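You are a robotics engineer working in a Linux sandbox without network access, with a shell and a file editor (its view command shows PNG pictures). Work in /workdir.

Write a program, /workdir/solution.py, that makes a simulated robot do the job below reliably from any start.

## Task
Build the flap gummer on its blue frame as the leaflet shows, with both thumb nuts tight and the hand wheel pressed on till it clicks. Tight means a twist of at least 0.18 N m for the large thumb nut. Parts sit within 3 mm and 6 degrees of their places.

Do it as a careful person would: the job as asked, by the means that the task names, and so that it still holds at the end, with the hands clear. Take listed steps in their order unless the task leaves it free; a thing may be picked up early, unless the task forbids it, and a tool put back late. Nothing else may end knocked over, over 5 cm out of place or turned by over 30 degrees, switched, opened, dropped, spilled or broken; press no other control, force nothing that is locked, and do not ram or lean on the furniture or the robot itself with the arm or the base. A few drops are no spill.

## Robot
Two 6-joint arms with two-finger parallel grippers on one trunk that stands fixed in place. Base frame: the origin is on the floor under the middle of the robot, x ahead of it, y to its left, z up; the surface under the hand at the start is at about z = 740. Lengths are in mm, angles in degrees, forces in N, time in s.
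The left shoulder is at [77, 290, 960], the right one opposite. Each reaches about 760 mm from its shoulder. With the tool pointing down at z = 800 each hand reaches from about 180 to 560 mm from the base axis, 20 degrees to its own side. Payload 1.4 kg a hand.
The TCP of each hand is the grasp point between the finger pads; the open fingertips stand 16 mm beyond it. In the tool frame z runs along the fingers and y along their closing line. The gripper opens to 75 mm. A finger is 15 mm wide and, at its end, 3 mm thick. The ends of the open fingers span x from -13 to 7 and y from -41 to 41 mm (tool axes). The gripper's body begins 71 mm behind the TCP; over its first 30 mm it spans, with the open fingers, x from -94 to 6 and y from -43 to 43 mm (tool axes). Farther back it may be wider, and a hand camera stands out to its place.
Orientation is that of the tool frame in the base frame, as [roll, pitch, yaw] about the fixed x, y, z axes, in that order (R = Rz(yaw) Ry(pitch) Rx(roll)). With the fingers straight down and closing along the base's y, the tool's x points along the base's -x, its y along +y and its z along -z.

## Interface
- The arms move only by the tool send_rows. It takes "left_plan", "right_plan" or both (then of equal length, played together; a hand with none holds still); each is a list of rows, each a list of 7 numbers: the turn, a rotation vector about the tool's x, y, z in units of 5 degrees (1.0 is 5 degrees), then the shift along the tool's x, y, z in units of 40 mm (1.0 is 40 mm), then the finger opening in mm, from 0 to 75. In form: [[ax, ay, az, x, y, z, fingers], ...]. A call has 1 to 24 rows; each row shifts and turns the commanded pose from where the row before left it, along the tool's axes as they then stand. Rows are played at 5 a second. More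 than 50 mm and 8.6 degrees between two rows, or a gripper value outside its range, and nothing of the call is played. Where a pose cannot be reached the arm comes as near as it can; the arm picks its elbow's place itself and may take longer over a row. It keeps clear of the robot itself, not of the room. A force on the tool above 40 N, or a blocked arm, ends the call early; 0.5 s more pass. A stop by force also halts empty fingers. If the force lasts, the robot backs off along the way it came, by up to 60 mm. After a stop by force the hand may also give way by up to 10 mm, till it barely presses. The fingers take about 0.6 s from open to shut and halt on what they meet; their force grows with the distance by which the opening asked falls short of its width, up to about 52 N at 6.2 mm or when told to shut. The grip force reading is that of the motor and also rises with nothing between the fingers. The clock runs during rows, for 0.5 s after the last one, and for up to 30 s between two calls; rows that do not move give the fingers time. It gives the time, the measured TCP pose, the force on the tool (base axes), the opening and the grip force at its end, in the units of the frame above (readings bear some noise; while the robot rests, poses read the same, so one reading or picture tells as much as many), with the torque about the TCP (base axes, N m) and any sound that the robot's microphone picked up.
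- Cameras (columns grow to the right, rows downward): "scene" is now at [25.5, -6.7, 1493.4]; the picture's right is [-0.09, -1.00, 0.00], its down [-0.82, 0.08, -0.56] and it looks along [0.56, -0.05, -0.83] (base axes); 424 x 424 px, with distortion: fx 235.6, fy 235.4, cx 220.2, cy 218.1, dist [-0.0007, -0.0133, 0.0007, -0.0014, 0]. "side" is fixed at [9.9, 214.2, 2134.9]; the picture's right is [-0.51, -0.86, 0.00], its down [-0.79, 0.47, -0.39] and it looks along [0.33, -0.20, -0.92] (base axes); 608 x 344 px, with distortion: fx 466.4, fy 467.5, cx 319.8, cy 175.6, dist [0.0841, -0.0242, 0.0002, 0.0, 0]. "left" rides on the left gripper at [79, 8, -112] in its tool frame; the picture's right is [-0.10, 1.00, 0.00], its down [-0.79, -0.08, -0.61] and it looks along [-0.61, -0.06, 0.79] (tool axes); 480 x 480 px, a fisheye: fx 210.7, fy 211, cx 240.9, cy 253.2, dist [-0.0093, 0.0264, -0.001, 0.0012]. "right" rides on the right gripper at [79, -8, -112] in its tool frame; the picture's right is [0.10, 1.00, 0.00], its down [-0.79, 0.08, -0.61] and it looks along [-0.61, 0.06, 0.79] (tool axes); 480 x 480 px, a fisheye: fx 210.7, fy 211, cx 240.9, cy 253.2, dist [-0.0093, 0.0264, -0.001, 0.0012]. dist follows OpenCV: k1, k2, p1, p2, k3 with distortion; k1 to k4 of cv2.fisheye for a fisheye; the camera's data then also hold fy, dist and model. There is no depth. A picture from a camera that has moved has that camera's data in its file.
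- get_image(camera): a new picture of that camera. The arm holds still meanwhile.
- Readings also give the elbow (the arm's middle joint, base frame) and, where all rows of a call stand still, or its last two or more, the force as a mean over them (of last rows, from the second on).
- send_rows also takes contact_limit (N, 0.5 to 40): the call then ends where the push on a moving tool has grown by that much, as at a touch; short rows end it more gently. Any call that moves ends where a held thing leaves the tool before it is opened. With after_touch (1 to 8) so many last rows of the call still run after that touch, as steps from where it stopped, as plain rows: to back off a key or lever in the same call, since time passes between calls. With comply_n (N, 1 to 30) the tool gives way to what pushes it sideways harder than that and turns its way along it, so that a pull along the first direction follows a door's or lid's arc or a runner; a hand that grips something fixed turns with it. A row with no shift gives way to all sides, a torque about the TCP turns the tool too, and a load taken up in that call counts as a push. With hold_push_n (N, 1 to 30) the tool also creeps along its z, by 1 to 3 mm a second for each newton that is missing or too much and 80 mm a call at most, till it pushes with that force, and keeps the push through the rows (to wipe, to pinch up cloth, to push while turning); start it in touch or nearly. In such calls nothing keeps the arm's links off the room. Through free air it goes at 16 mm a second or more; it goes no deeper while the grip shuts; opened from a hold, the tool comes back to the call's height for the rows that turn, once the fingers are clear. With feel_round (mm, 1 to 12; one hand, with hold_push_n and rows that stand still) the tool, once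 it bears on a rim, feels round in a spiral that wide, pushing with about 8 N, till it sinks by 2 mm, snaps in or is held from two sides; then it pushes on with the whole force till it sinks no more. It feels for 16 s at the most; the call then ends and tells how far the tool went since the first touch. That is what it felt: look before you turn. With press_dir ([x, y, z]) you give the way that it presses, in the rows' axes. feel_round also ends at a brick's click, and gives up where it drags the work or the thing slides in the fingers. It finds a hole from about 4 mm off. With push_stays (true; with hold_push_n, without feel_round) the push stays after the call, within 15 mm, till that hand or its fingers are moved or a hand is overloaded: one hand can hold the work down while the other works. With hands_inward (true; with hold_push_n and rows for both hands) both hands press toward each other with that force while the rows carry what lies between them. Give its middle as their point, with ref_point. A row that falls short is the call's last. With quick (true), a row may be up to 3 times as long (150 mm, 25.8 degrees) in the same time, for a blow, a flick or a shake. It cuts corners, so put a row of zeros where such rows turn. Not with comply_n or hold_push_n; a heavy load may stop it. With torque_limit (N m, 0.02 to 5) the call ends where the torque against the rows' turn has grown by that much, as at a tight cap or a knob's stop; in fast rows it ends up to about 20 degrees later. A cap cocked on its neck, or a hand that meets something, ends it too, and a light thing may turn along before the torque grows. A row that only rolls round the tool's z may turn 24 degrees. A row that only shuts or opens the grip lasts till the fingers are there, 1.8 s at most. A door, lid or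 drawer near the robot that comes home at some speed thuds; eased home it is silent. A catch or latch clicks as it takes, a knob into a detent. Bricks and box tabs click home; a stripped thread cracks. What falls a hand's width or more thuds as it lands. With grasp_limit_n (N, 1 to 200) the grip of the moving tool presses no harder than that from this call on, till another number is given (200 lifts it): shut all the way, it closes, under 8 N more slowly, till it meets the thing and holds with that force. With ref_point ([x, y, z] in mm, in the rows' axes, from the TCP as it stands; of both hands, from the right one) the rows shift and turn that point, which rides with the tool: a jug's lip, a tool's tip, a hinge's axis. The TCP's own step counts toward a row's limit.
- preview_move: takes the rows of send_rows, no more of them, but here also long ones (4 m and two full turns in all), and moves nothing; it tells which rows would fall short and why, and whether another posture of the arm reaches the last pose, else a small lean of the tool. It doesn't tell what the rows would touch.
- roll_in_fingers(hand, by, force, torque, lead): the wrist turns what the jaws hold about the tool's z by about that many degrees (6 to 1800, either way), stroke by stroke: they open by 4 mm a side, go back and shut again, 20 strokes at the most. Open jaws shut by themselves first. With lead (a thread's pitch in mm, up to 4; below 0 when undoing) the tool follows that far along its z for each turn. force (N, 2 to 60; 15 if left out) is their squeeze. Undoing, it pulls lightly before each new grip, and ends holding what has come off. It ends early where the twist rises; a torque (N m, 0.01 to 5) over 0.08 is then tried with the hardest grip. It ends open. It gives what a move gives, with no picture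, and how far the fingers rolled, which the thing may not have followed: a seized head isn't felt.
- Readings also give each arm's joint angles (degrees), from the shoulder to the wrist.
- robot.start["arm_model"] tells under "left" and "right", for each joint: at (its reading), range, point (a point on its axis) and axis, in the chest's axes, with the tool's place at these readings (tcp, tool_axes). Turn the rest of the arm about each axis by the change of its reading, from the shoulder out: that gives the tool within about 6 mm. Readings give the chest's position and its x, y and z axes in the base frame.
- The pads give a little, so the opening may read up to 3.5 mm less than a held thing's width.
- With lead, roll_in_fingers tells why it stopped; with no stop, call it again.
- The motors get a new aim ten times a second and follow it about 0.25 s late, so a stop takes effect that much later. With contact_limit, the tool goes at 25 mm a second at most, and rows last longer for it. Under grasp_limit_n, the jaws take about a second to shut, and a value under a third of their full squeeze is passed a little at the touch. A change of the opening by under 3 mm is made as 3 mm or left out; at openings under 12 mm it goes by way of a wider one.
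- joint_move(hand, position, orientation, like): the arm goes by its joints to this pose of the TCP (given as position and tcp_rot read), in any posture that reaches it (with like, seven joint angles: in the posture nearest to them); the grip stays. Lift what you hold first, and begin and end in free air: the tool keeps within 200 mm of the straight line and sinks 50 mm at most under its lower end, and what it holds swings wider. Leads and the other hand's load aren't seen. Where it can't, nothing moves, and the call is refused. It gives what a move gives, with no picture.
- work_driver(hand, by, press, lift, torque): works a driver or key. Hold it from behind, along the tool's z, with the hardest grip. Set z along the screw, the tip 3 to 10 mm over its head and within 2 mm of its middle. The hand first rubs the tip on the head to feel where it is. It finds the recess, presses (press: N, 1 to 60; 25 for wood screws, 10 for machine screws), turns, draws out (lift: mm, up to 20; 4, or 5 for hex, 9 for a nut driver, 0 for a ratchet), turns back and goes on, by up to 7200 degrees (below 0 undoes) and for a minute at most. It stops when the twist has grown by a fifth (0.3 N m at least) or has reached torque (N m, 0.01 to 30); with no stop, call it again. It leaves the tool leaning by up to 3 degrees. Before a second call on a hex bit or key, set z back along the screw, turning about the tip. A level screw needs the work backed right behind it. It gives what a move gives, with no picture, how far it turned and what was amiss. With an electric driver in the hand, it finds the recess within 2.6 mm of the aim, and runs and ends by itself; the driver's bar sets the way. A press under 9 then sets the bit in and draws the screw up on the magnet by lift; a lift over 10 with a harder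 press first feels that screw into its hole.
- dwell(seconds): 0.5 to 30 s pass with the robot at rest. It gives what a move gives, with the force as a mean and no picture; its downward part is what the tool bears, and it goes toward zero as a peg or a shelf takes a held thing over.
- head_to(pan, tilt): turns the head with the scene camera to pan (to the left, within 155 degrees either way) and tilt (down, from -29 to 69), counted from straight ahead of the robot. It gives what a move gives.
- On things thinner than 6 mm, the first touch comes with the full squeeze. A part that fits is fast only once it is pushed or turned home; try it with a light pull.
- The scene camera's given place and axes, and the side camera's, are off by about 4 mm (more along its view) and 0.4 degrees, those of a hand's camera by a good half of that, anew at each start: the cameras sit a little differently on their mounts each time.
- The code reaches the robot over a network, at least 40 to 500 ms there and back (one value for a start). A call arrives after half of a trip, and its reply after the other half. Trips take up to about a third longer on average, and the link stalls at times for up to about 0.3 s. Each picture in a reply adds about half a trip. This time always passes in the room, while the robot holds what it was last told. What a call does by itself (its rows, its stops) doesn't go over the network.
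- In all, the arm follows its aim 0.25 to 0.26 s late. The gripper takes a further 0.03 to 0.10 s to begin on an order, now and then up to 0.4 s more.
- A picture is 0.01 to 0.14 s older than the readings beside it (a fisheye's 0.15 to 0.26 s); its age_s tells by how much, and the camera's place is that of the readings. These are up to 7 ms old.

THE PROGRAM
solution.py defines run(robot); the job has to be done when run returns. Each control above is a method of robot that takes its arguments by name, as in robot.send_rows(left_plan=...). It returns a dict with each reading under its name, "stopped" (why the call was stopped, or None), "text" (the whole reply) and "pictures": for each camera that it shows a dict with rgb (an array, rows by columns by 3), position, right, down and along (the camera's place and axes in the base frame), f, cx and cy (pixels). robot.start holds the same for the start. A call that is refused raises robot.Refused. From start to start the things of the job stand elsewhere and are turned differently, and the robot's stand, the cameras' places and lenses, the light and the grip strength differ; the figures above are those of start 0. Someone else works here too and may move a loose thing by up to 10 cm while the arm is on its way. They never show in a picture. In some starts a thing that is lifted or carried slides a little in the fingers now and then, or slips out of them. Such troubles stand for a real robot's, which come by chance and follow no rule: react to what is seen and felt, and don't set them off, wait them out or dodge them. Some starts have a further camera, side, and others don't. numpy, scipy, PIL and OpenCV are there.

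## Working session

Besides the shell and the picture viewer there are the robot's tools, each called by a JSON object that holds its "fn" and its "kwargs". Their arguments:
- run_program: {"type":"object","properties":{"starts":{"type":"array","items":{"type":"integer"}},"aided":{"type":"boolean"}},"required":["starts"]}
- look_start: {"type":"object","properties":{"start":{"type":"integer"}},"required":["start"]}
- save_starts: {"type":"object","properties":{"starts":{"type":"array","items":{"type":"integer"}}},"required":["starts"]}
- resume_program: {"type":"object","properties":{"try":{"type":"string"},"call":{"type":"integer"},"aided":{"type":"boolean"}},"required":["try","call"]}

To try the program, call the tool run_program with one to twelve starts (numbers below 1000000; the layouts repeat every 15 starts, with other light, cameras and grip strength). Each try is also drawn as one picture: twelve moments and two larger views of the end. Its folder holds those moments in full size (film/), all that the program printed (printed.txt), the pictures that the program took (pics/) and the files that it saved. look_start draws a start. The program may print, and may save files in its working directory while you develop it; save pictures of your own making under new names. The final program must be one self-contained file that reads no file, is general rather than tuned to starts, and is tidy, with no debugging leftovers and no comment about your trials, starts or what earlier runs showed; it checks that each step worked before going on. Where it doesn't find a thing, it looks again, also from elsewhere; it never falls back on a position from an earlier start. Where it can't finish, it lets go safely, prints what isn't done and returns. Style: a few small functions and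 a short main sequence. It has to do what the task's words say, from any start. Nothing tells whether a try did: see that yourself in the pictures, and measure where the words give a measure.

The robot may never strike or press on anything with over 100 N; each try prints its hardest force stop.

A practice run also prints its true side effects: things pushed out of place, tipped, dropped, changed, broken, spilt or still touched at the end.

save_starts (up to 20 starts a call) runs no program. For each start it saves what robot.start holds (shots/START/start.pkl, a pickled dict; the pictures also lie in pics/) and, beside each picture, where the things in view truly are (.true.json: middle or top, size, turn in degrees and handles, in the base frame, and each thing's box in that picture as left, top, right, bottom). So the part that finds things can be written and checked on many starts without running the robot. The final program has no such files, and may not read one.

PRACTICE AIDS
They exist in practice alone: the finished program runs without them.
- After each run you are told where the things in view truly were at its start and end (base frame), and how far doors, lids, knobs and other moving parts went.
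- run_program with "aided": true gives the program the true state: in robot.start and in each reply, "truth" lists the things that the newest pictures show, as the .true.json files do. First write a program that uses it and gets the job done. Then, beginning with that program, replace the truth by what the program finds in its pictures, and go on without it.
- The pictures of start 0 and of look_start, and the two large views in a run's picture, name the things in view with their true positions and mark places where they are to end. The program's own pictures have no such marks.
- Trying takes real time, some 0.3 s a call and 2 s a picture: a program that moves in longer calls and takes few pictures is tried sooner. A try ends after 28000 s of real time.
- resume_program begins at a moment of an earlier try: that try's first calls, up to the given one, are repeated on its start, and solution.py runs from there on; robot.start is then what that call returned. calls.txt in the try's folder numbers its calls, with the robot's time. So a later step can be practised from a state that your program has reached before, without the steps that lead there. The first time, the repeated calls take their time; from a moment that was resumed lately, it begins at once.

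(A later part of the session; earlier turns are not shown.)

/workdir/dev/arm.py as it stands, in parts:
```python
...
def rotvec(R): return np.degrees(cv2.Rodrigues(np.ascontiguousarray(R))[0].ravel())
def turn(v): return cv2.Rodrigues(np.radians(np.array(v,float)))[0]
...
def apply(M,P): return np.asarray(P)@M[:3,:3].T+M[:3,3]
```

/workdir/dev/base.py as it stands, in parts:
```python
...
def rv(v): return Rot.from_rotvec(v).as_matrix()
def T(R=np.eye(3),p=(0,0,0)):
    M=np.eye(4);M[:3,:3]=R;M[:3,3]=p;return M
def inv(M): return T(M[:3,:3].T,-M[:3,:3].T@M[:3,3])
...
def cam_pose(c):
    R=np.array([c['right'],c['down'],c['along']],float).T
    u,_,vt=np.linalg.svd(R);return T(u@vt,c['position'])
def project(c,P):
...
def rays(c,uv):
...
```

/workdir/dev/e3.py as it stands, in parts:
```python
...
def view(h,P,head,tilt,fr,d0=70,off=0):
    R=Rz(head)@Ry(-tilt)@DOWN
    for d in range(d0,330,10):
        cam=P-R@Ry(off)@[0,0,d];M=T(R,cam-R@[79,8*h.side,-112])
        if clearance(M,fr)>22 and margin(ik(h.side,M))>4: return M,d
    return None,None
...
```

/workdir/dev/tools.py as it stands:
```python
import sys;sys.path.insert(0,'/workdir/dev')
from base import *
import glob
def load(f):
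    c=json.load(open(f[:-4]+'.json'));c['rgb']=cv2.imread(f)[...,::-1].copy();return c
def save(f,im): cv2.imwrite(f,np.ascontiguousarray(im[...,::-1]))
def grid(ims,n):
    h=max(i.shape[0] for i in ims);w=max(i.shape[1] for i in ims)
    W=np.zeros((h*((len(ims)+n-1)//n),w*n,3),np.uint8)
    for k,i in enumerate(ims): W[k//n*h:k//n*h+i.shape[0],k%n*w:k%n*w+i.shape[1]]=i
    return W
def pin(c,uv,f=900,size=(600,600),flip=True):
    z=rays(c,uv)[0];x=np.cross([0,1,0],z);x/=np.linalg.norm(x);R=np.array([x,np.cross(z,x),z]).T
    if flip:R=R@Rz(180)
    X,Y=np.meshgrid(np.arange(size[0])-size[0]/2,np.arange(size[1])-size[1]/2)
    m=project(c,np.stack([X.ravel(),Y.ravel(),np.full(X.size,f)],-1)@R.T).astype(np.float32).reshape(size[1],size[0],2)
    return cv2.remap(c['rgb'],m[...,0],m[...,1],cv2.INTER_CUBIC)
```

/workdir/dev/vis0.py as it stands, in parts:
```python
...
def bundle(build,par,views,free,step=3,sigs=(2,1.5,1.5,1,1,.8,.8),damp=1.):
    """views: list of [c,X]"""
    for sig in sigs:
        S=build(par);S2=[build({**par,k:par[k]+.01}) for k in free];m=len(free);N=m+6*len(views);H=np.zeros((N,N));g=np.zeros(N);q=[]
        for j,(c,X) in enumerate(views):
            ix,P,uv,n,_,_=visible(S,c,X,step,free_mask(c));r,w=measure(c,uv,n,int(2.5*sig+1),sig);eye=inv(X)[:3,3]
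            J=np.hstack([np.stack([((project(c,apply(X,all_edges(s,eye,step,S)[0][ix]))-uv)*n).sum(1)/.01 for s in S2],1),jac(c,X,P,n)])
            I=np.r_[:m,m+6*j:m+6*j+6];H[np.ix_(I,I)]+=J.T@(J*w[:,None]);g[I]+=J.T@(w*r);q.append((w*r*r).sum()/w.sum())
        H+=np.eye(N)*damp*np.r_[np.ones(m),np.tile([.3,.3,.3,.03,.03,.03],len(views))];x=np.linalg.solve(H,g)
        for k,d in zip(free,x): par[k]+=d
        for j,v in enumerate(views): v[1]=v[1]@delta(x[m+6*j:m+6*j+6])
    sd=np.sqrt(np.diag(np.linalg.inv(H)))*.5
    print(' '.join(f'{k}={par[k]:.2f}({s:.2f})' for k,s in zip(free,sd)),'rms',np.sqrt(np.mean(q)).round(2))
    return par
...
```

View /workdir/v/a.png

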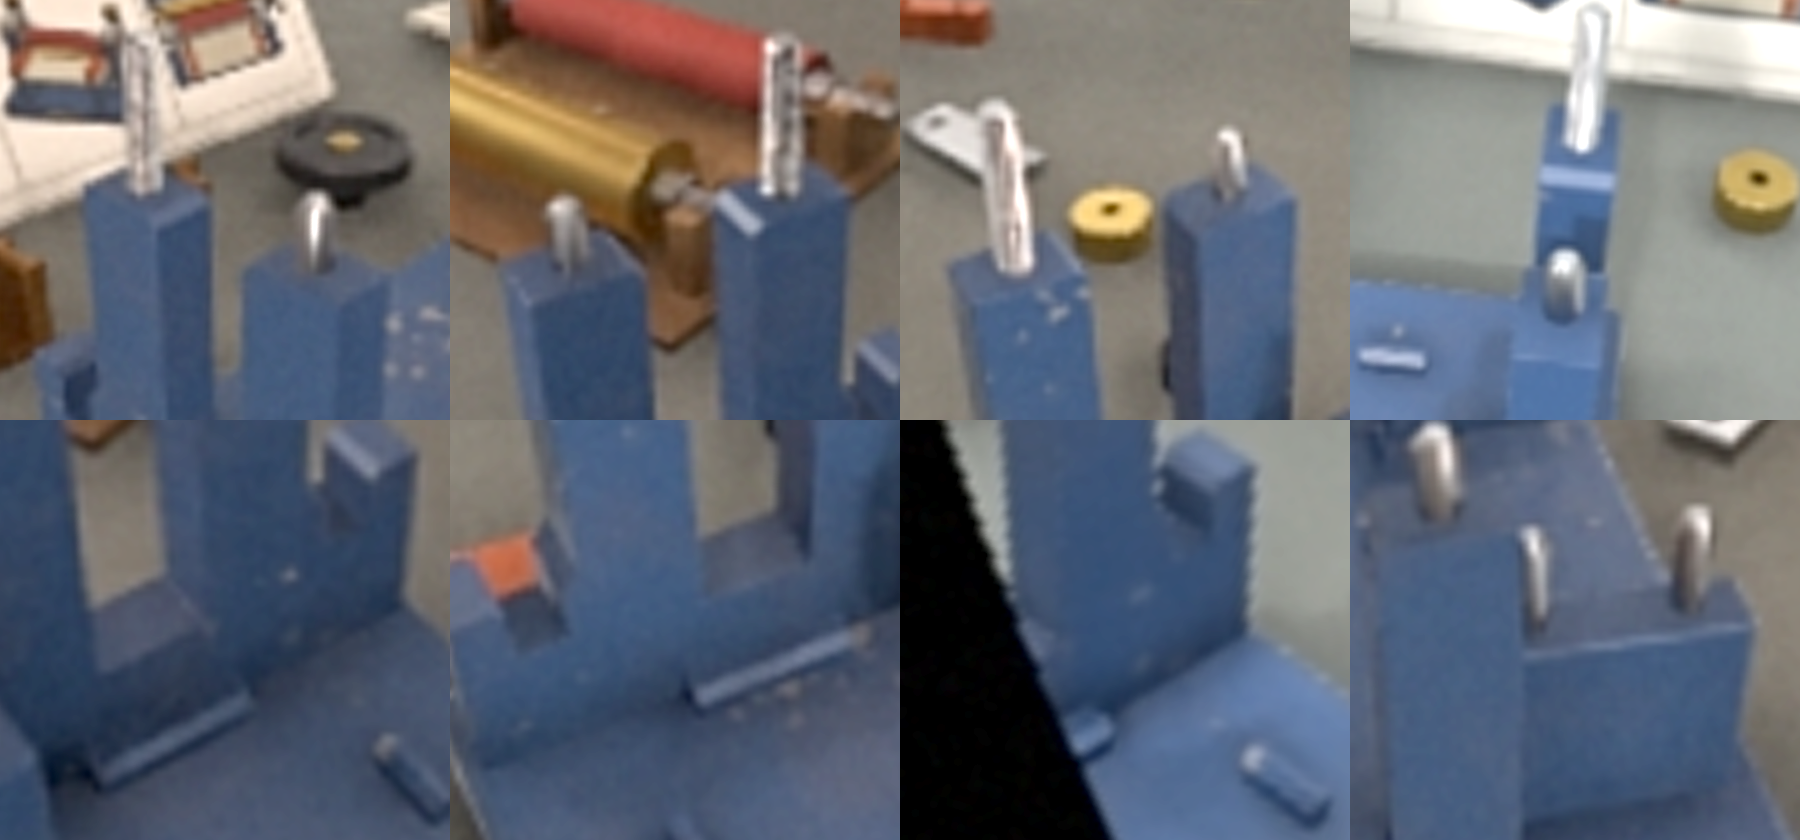

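```bash
cd /workdir; cat > dev/vis.py <<'E'
from arm import *
def unit(v):
    v=np.asarray(v,float);return v/(np.linalg.norm(v,axis=-1,keepdims=True)+1e-12)
def delta(x): return T(turn(x[:3]),x[3:])
# colour: red-blue, green-purple, lightness (nan: any)
NAN=np.nan
COLOURS=dict(bench=(0,0,0),blue=(-.55,-.05,NAN),bronze=(.95,-.1,NAN),brass=(.8,.15,NAN),red=(.75,-.4,NAN),orange=(1.,-.28,NAN),
             cream=(.1,0,1),steel=(0,0,NAN),black=(0,0,-1),hole=(NAN,NAN,-2),finger=(0,0,-1))
NAMES=list(COLOURS);TINT=np.array(list(COLOURS.values()),float)
class Solid:
    """convex solid between two rings of corners"""
    def __init__(s,lower,upper,colour,bevel=0.):
        n=len(lower);s.V=V=np.vstack([lower,upper]).astype(float);i=np.arange(n);j=(i+1)%n
        N=unit(np.vstack([np.cross(V[j]-V[i],V[i+n]-V[i])]+[np.cross(V[k+1]-V[k],V[k+n//2+1]-V[k]) for k in(0,n)]));A=V[np.r_[i,0,n]]
        s.N=N*np.sign(((A-V.mean(0))*N).sum(1))[:,None];s.D=(s.N*A).sum(1)
        s.ends=np.c_[np.r_[i,i+n,i],np.r_[j,j+n,i+n]];s.faces=np.c_[np.r_[i,i,i],np.r_[i*0+n,i*0+n+1,(i-1)%n]]
        s.colour,s.bevel=NAMES.index(colour),bevel
def prism(x,outline,colour,bevel=0.): return Solid(*[[(a,y,z) for y,z in outline] for a in x],colour,bevel)
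def box(x,y,z,colour,bevel=0.): return prism(x,[(y[0],z[0]),(y[1],z[0]),(y[1],z[1]),(y[0],z[1])],colour,bevel)
def ring(r):
    n=12 if r<5 else 24;a=np.arange(n)*2*np.pi/n;return np.c_[np.cos(a),np.sin(a)]*r*2/(1+np.cos(np.pi/n))
def peg(x,y,z,r,colour,top=None):
    a=ring(r)+[x,y];b=ring(r)*((top or r)/r)+[x,y];return Solid(np.c_[a,a[:,0]*0+z[0]],np.c_[b,b[:,0]*0+z[1]],colour)
def axle(x,r,colour): return prism(x,ring(r),colour)
class Shape:
    def __init__(s,solids,step=2.5,like=None):
        s.solids=solids;s.N=np.vstack([o.N for o in solids]);s.D=np.concatenate([o.D for o in solids]);s.counts=[len(o.D) for o in solids];s.colours=[o.colour for o in solids]
        E=np.vstack([o.V[o.ends] for o in solids]);F=np.vstack([o.N[o.faces] for o in solids]);B=np.concatenate([[o.bevel]*len(o.ends) for o in solids])
        L=np.linalg.norm(E[:,1]-E[:,0],axis=1);s.k=k=like.k if like else np.ceil(L/step).astype(int)*(L>.5)
        e=np.repeat(np.arange(len(k)),k);f=(np.arange(len(e))-(np.cumsum(k)-k)[e]+.5)/k[e]
        s.P=E[e,0]+f[:,None]*(E[e,1]-E[e,0]);s.T=unit(E[e,1]-E[e,0]);s.F=F[e];s.B=B[e,None]
    def edge_points(s,eye,ix=None):
        front=np.einsum('ijk,ik->ij',s.F,eye-s.P)>0;both=s.F.sum(1)
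        rim=front[:,0]^front[:,1];out=unit(np.cross(s.T,eye-s.P));out*=np.sign((out*both).sum(1))[:,None]
        P=s.P+s.B*(np.where(rim[:,None],out,unit(both))-both/(1+(s.F[:,0]*s.F[:,1]).sum(1))[:,None])
        if ix is None: ix=np.flatnonzero(rim|(front.all(1)&((s.F[:,0]*s.F[:,1]).sum(1)<.8)))
        return ix,P[ix]
def cast(scene,d):
    """scene: [(shape, pose in camera)] -> depth, colour, normal"""
    N=np.vstack([s.N@X[:3,:3].T for s,X in scene]).astype(np.float32);D=np.concatenate([s.D+s.N@X[:3,:3].T@X[:3,3] for s,X in scene]).astype(np.float32)-.03
    counts=sum((s.counts for s,_ in scene),[]);first=np.cumsum([0]+counts[:-1]);colours=np.array(sum((s.colours for s,_ in scene),[]))
    den=d.astype(np.float32)@N.T+np.float32(1e-9);t=D/den;enter=np.where(den<0,t,np.float32(-1e9))
    near=np.maximum.reduceat(enter,first,1);near[(near>np.minimum.reduceat(np.where(den<0,np.float32(1e9),t),first,1))|(near<0)]=1e9
    depth=near.min(1);return depth,np.where(depth<1e8,colours[near.argmin(1)],0),N[(enter==depth[:,None]).argmax(1)]
class View:
    def __init__(s,c,white=None):
        s.c=c;rgb=c['rgb'].astype(np.float32);s.pose=cam_pose(c);h,w=rgb.shape[:2]
        if white is None:
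            sm=rgb[20:200:4,100:380:4].reshape(-1,3);sm=sm[sm.mean(1)>25];m=np.median(sm,0)
            for tol in(.15,.08):
                ch=sm/sm.mean(1)[:,None]-m/m.mean();m=np.median(sm[np.abs(ch).max(1)<tol],0)
            white=m
        s.rgb=rgb/np.array(white,np.float32)
    def inside(s,uv):
        c=s.c;ok=(uv>3).all(-1)&(uv<np.array(c['rgb'].shape[1::-1])-4).all(-1)
        return ok&(np.linalg.norm(uv-[c['cx'],c['cy']],axis=-1)<237) if c['model']=='fisheye' else ok
def tint(rgb):
    l=rgb.mean(-1)+.2;return np.stack([(rgb[...,0]-rgb[...,2])/l,(rgb[...,1]-(rgb[...,0]+rgb[...,2])/2)/l,np.log(np.maximum(l,.1)/1.2)],-1)
class Edges:
    """the edges of a shape that a camera should see"""
    def __init__(s,view,shape,X,others=(),most=900):
        c=view.c;s.view=view;ix,P=shape.edge_points(inv(X)[:3,3]);Q=apply(X,P);uv=project(c,Q);ok=view.inside(uv)&(Q[:,2]>5)
        k=np.flatnonzero(ok);k=k[np.linspace(0,len(k)-1,min(len(k),most)).astype(int)];ix,P,Q,uv=ix[k],P[k],Q[k],uv[k]
        scene=[(shape,X),*others];k=cast(scene,unit(Q))[0]>np.linalg.norm(Q,axis=1)-1.-4*shape.B[ix,0];ix,P,Q,uv=ix[k],P[k],Q[k],uv[k]
        n=unit(project(c,Q+.1*shape.T[ix]@X[:3,:3].T)-uv)@[[0,1],[-1,0]];gap=.9+(shape.B[ix]*.45*c['f']/np.linalg.norm(Q,axis=1)[:,None])
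        (_,a,na),(_,b,nb)=[cast(scene,rays(c,uv+g*n)) for g in(-gap,gap)]
        k=((a!=b)|((na*nb).sum(1)<.8))&((a+b)>0);s.ix,s.P,s.uv,s.n,s.a,s.b=ix[k],P[k],uv[k],n[k],a[k],b[k]
        d=np.nan_to_num(TINT[s.b]-TINT[s.a]);hue=np.linalg.norm(d[:,:2],axis=1);by_hue=hue>.3
        s.sign=np.where(by_hue[:,None],d*[1,1,0]/(hue*hue*.4+1e-6)[:,None],np.sign(d)*[0,0,1/.15]);s.free=~s.sign.any(1)
    def contrast(s,before,after):
        agree=np.where(s.free[:,None],.5,np.clip(np.einsum('ijk,ik->ij',tint(after)-tint(before),s.sign),0,1))
        g=np.linalg.norm(after-before,axis=-1)/(after+before+.6).mean(-1);return agree*g*g/(g*g+.12**2)
    def search(s,reach):
        d=np.arange(-reach-1.5,reach+1.6,.5);t=s.n@[[0,1],[-1,0]];line=s.uv[:,None]+d[:,None]*s.n[:,None]
        p=sum(cv2.remap(s.view.rgb,(line+o*t[:,None]).astype(np.float32),None,cv2.INTER_CUBIC) for o in(-.8,0,.8))/3
        g=np.linalg.norm(p[:,2:]-p[:,:-2],axis=2);a,b,c=g[:,1:-3],g[:,2:-2],g[:,3:-1];peak=(b>a)&(b>=c)
        s.at=d[3:-3]+.25*(a-c)/np.minimum(a-2*b+c,-1e-6)*peak;s.weight=peak*s.contrast(p[:,:-6],p[:,6:])
    def match(s,moved,sigma):
        w=s.weight*np.exp(-(s.at-moved[:,None])**2/(2*sigma**2));j=w.argmax(1);i=np.arange(len(j));return s.at[i,j]-moved,w[i,j]
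    def slopes(s,X):
        Q=apply(X,s.P);g=np.stack([((project(s.view.c,Q+.01*e)-project(s.view.c,Q))*s.n).sum(1)*100 for e in X[:3,:3].T],1)
        return np.hstack([np.radians(np.cross(s.P,g)),g])
    def best_shift(s,reach):
        sh=np.mgrid[-reach:reach+1,-reach:reach+1].reshape(2,-1).T;m=s.uv[:,None]+sh
        score=s.contrast(*[cv2.remap(s.view.rgb,(m+o*s.n[:,None]).astype(np.float32),None,cv2.INTER_LINEAR) for o in(-1.2,1.2)]).mean(0)
        return sh[score.argmax()],score.max()
def slide(view,shape,X,reach,others=()):
    e=Edges(view,shape,X,others,300);d,score=e.best_shift(reach);o=e.uv.mean(0);a,b=rays(view.c,[o,o+d]);return T(rv(np.cross(a,b)))@X,score
def refine(view,shape,X,others=(),info=np.diag([.1,.1,.1,.01,.01,.01]),sigmas=(3,1.5,.8)):
    X0=X
    for sigma in sigmas:
        e=Edges(view,shape,X,others);e.search(int(2*sigma+1.5));J=e.slopes(X);D=inv(X0)@X;x0=np.r_[rotvec(D[:3,:3]),D[:3,3]];x=np.zeros(6)
        for s in sigma*np.array([1,1,.8,.8,.6,.6,.6]):
            r,w=e.match(J@x,s);H=J.T@(J*w[:,None])+info;x+=np.linalg.solve(H,J.T@(w*r)-info@(x+x0))
        X=X@delta(x)
    return X,e.match(J@x,1.)[1].sum()/np.where(e.free,.5,1).sum()
E
cat > dev/mtools.py <<'E'
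from tools import *
from vis import *
BLOCKER=Shape([box((-90,9),(s*35,s*72),(-110,18),'finger') for s in(-1,1)]+[box((-90,10),(-72,72),(-250,-55),'finger')],step=50)
def blocker(side): return [(BLOCKER,inv(T(np.array([[-.097*side,.9952,0],[-.787,-.077*side,-.6123],[-.6093,-.06*side,.7906]]).T,[79.7,8*side,-111.3])))]
def draw(view,shape,X,others=(),size=(400,400),rad=6,most=700,dots=True):
    e=Edges(view,shape,X,others,most);uv=e.uv;e.search(3);r,w=e.match(np.zeros(len(uv)),1.)
    lo=np.maximum(uv.min(0)-6,0).astype(int);hi=np.minimum(uv.max(0)+6,479).astype(int)
    zoom=min(size[0]/(hi[0]-lo[0]),size[1]/(hi[1]-lo[1]))
    im=cv2.resize(view.c['rgb'][lo[1]:hi[1],lo[0]:hi[0]],None,fx=zoom,fy=zoom,interpolation=cv2.INTER_CUBIC)
    im=(255*(im/255.)**.75).astype(np.uint8)
    if dots:
      for p,k in zip((uv-lo+.5)*zoom-.5,w): cv2.circle(im,(int(p[0]*8),int(p[1]*8)),rad,(0,255,0) if k>.2 else (255,0,255),-1,cv2.LINE_AA,3)
    return im[::-1,::-1]
def bundle(build,par,views,free,sigs=(1.5,1.5,1,1,1,.8,.8),step=2,damp=1.,pd=(.3,.3,.3,.03,.03,.03),quiet=False):
    for sig in sigs:
        S=Shape(build(par),step);S2=[Shape(build({**par,k:par[k]+.01}),like=S) for k in free];m=len(free);N=m+6*len(views);H=np.zeros((N,N));g=np.zeros(N);q=[]
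        for j,(v,X,oth) in enumerate(views):
            e=Edges(v,S,X,oth,2500);e.search(int(2*sig+1.5));r,w=e.match(np.zeros(len(e.uv)),sig);eye=inv(X)[:3,3]
            J=np.hstack([np.stack([((project(v.c,apply(X,s.edge_points(eye,e.ix)[1]))-e.uv)*e.n).sum(1)/.01 for s in S2],1).clip(-5,5),e.slopes(X)])
            I=np.r_[:m,m+6*j:m+6*j+6];H[np.ix_(I,I)]+=J.T@(J*w[:,None]);g[I]+=J.T@(w*r);q.append((w*r*r).sum()/w.sum())
        H+=np.diag(np.r_[np.ones(m)*damp,np.tile(pd,len(views))]);x=np.linalg.solve(H,g)
        for k,d in zip(free,x): par[k]+=d
        for j,v in enumerate(views): v[1]=v[1]@delta(x[m+6*j:m+6*j+6])
    sd=np.sqrt(np.diag(np.linalg.inv(H)))*.5
    if not quiet: print(' '.join(f'{k}={par[k]:.2f}'+(f'({s:.1f})' if s>.1 else '') for k,s in zip(free,sd)),'rms',np.sqrt(np.mean(q)).round(2))
    return par
E
cat > dev/m_frame2.py <<'E'
from mtools import *
par=dict(L=105,Yf=-69.5,Yb=70.5,H=20,rb=2.5,rp=.5,xi=84,xo=98,y0=-14.5,y1=5.5,y2=26,y3=46,y4=49,y5=58,y6=67.5,zs=35,zt=108,zw=48,zl=60,zk=60,ch=3,px0=60.5,px1=73,py0=-61,py1=-15.5,pz=64,
  sx=91,sy=36,sz=138,sr=3,qy=-4.5,qz=118,ax=66.7,ay=-51,by=-22.5,az=81,ar=2.5,lx0=43,lx1=60,lf0=-14.5,lf1=-10.5,lb0=42,lb1=46,lz=24.5,ex0=77,ex1=81,ey0=0,ey1=31)
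def build(p):
    g=type('P',(),p);S=[box((-g.L,g.L),(g.Yf,g.Yb),(0,g.H),'blue',g.rb)];H=g.H;c=g.ch
    for s in(-1,1):
        x=(s*g.xi,s*g.xo)
        for o in([(g.y0,H),(g.y1,H),(g.y1,g.zt-c),(g.y1-c,g.zt),(g.y0,g.zt)],[(g.y2,H),(g.y3,H),(g.y3,g.zt),(g.y2+c,g.zt),(g.y2,g.zt-c)],
                 [(g.y5,H),(g.y6,H),(g.y6,g.zl),(g.y5+c,g.zl),(g.y5,g.zl-c)],[(g.y3,H),(g.y4,H),(g.y4,g.zk-c),(g.y3,g.zk)]): S.append(prism(x,o,'blue'))
        S+=[box(x,(g.y1,g.y2),(H,g.zs),'blue'),box(x,(g.y4,g.y5),(H,g.zw),'blue'),box((s*g.px0,s*g.px1),(g.py0,g.py1),(H,g.pz),'blue')]
        for x,y,z0,z1,r in((g.sx,g.sy,g.zt,g.sz,g.sr),(g.sx,g.qy,g.zt,g.qz,g.ar),(g.ax,g.ay,g.pz,g.az,g.ar),(g.ax,g.by,g.pz,g.az,g.ar)): S.append(peg(s*x,y,(z0,z1),r,'steel'))
        for x,y in(((g.lx0,g.lx1),(g.lf0,g.lf1)),((g.lx0,g.lx1),(g.lb0,g.lb1)),((g.ex0,g.ex1),(g.ey0,g.ey1))): S.append(box((s*x[0],s*x[1]),y,(H,g.lz),'blue'))
    return S
if __name__=='__main__':
    _,V0=pickle.load(open('/tmp/frame2.pkl','rb'));S=Shape(build(par));V=[]
    for i,(c,X) in enumerate(V0):
        v=View(c);o=blocker(1 if i<15 else -1);X,q=refine(v,S,X@T(p=[0,0,-3]),o);V.append([v,X,o]);print(round(q,2),end=' ')
    free=[k for k in par if k not in('L','Yf','rp','ch')]
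    bundle(build,par,V,free,sigs=(1.5,1.5,1.5,1,1,1,1,1));bundle(build,par,V,free,sigs=(1,1,1,1,.8,.8))
    pickle.dump((par,V),open('/tmp/frame3.pkl','wb'));S=Shape(build(par))
    save('/workdir/v/a.png',grid([draw(V[i][0],S,V[i][1],V[i][2],size=(600,500),most=3000) for i in(1,4,5,8,12,16)],3))
E
time ./py dev/m_frame2.py
```

```text
0.54 0.55 0.55 0.53 0.55 0.53 0.55 0.55 0.55 0.56 0.57 0.54 0.51 0.56 0.53 0.55 0.55 0.61 0.59 0.56 0.57 0.57 Yb=71.20 H=19.05 rb=2.35(0.1) xi=83.43 xo=96.72 y0=-14.42 y1=5.40 y2=25.54 y3=45.37 y4=48.62 y5=57.93 y6=67.37 zs=32.05(0.1) zt=105.69 zw=45.74(0.1) zl=57.53 zk=59.46(0.1) px0=59.30 px1=72.48 py0=-60.92 py1=-15.82 pz=61.30 sx=90.15 sy=35.51 sz=133.96(0.1) sr=2.88 qy=-4.69 qz=116.78(0.1) ax=66.08 ay=-51.09 by=-23.01 az=80.47 ar=2.18 lx0=42.40 lx1=58.14(0.1) lf0=-13.53 lf1=-10.73(0.1) lb0=41.69 lb1=45.23(0.1) lz=23.64(0.1) ex0=77.28 ex1=80.69(0.1) ey0=0.41(0.2) ey1=29.92(0.2) rms 0.44
Yb=71.16 H=19.10 rb=2.42(0.1) xi=83.38 xo=96.68 y0=-14.47 y1=5.33 y2=25.51 y3=45.27 y4=48.59 y5=57.89 y6=67.28 zs=31.90(0.1) zt=105.65 zw=45.70(0.1) zl=57.53 zk=59.40(0.1) px0=59.24 px1=72.46 py0=-60.95 py1=-15.87 pz=61.27 sx=90.09 sy=35.42 sz=133.74(0.1) sr=2.91 qy=-4.83 qz=116.80(0.1) ax=66.03 ay=-51.14 by=-23.20 az=80.55 ar=2.13 lx0=42.39 lx1=58.04(0.1) lf0=-13.58 lf1=-10.78(0.1) lb0=41.52 lb1=45.22(0.2) lz=23.81(0.1) ex0=77.09 ex1=80.60(0.1) ey0=0.26(0.2) ey1=30.04(0.2) rms 0.38
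real	0m22.651s
user	0m21.131s
sys	0m1.443s
```

View /workdir/v/a.png

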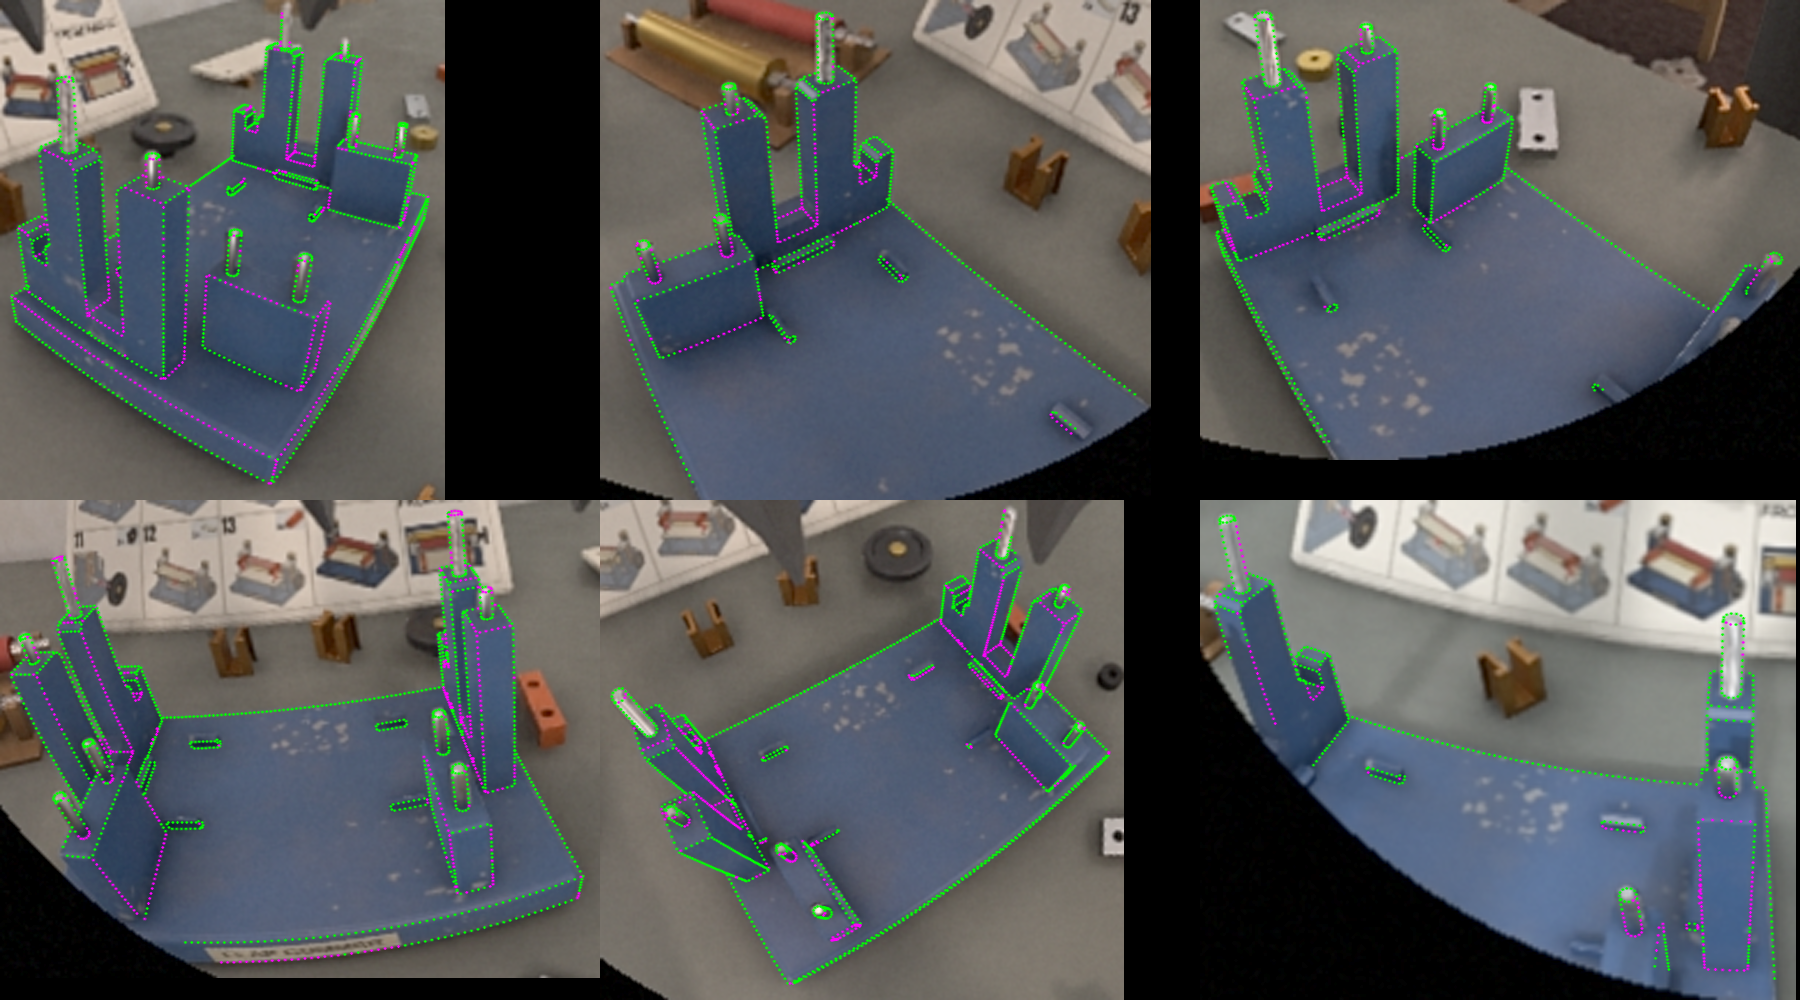

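```bash
cd /workdir; ls; ls dev runs; wc -l dev/*.py
```

```text
dev
pics
py
runs
shots
solution.py
start0
v
dev:
__pycache__
arm.py
base.py
e1.py
e2.py
e3.py
e4.py
m_frame.py
m_frame2.py
mk.sh
mtools.py
tools.py
vis.py
vis0.py

runs:
002_start2
003_start9
004_start3
005_start8
005_start9
006_start12
006_start8
   55 dev/arm.py
   70 dev/base.py
   27 dev/e1.py
   32 dev/e2.py
   56 dev/e3.py
   53 dev/e4.py
   26 dev/m_frame.py
   21 dev/m_frame2.py
   26 dev/mtools.py
   17 dev/tools.py
   96 dev/vis.py
  101 dev/vis0.py
  580 total
```

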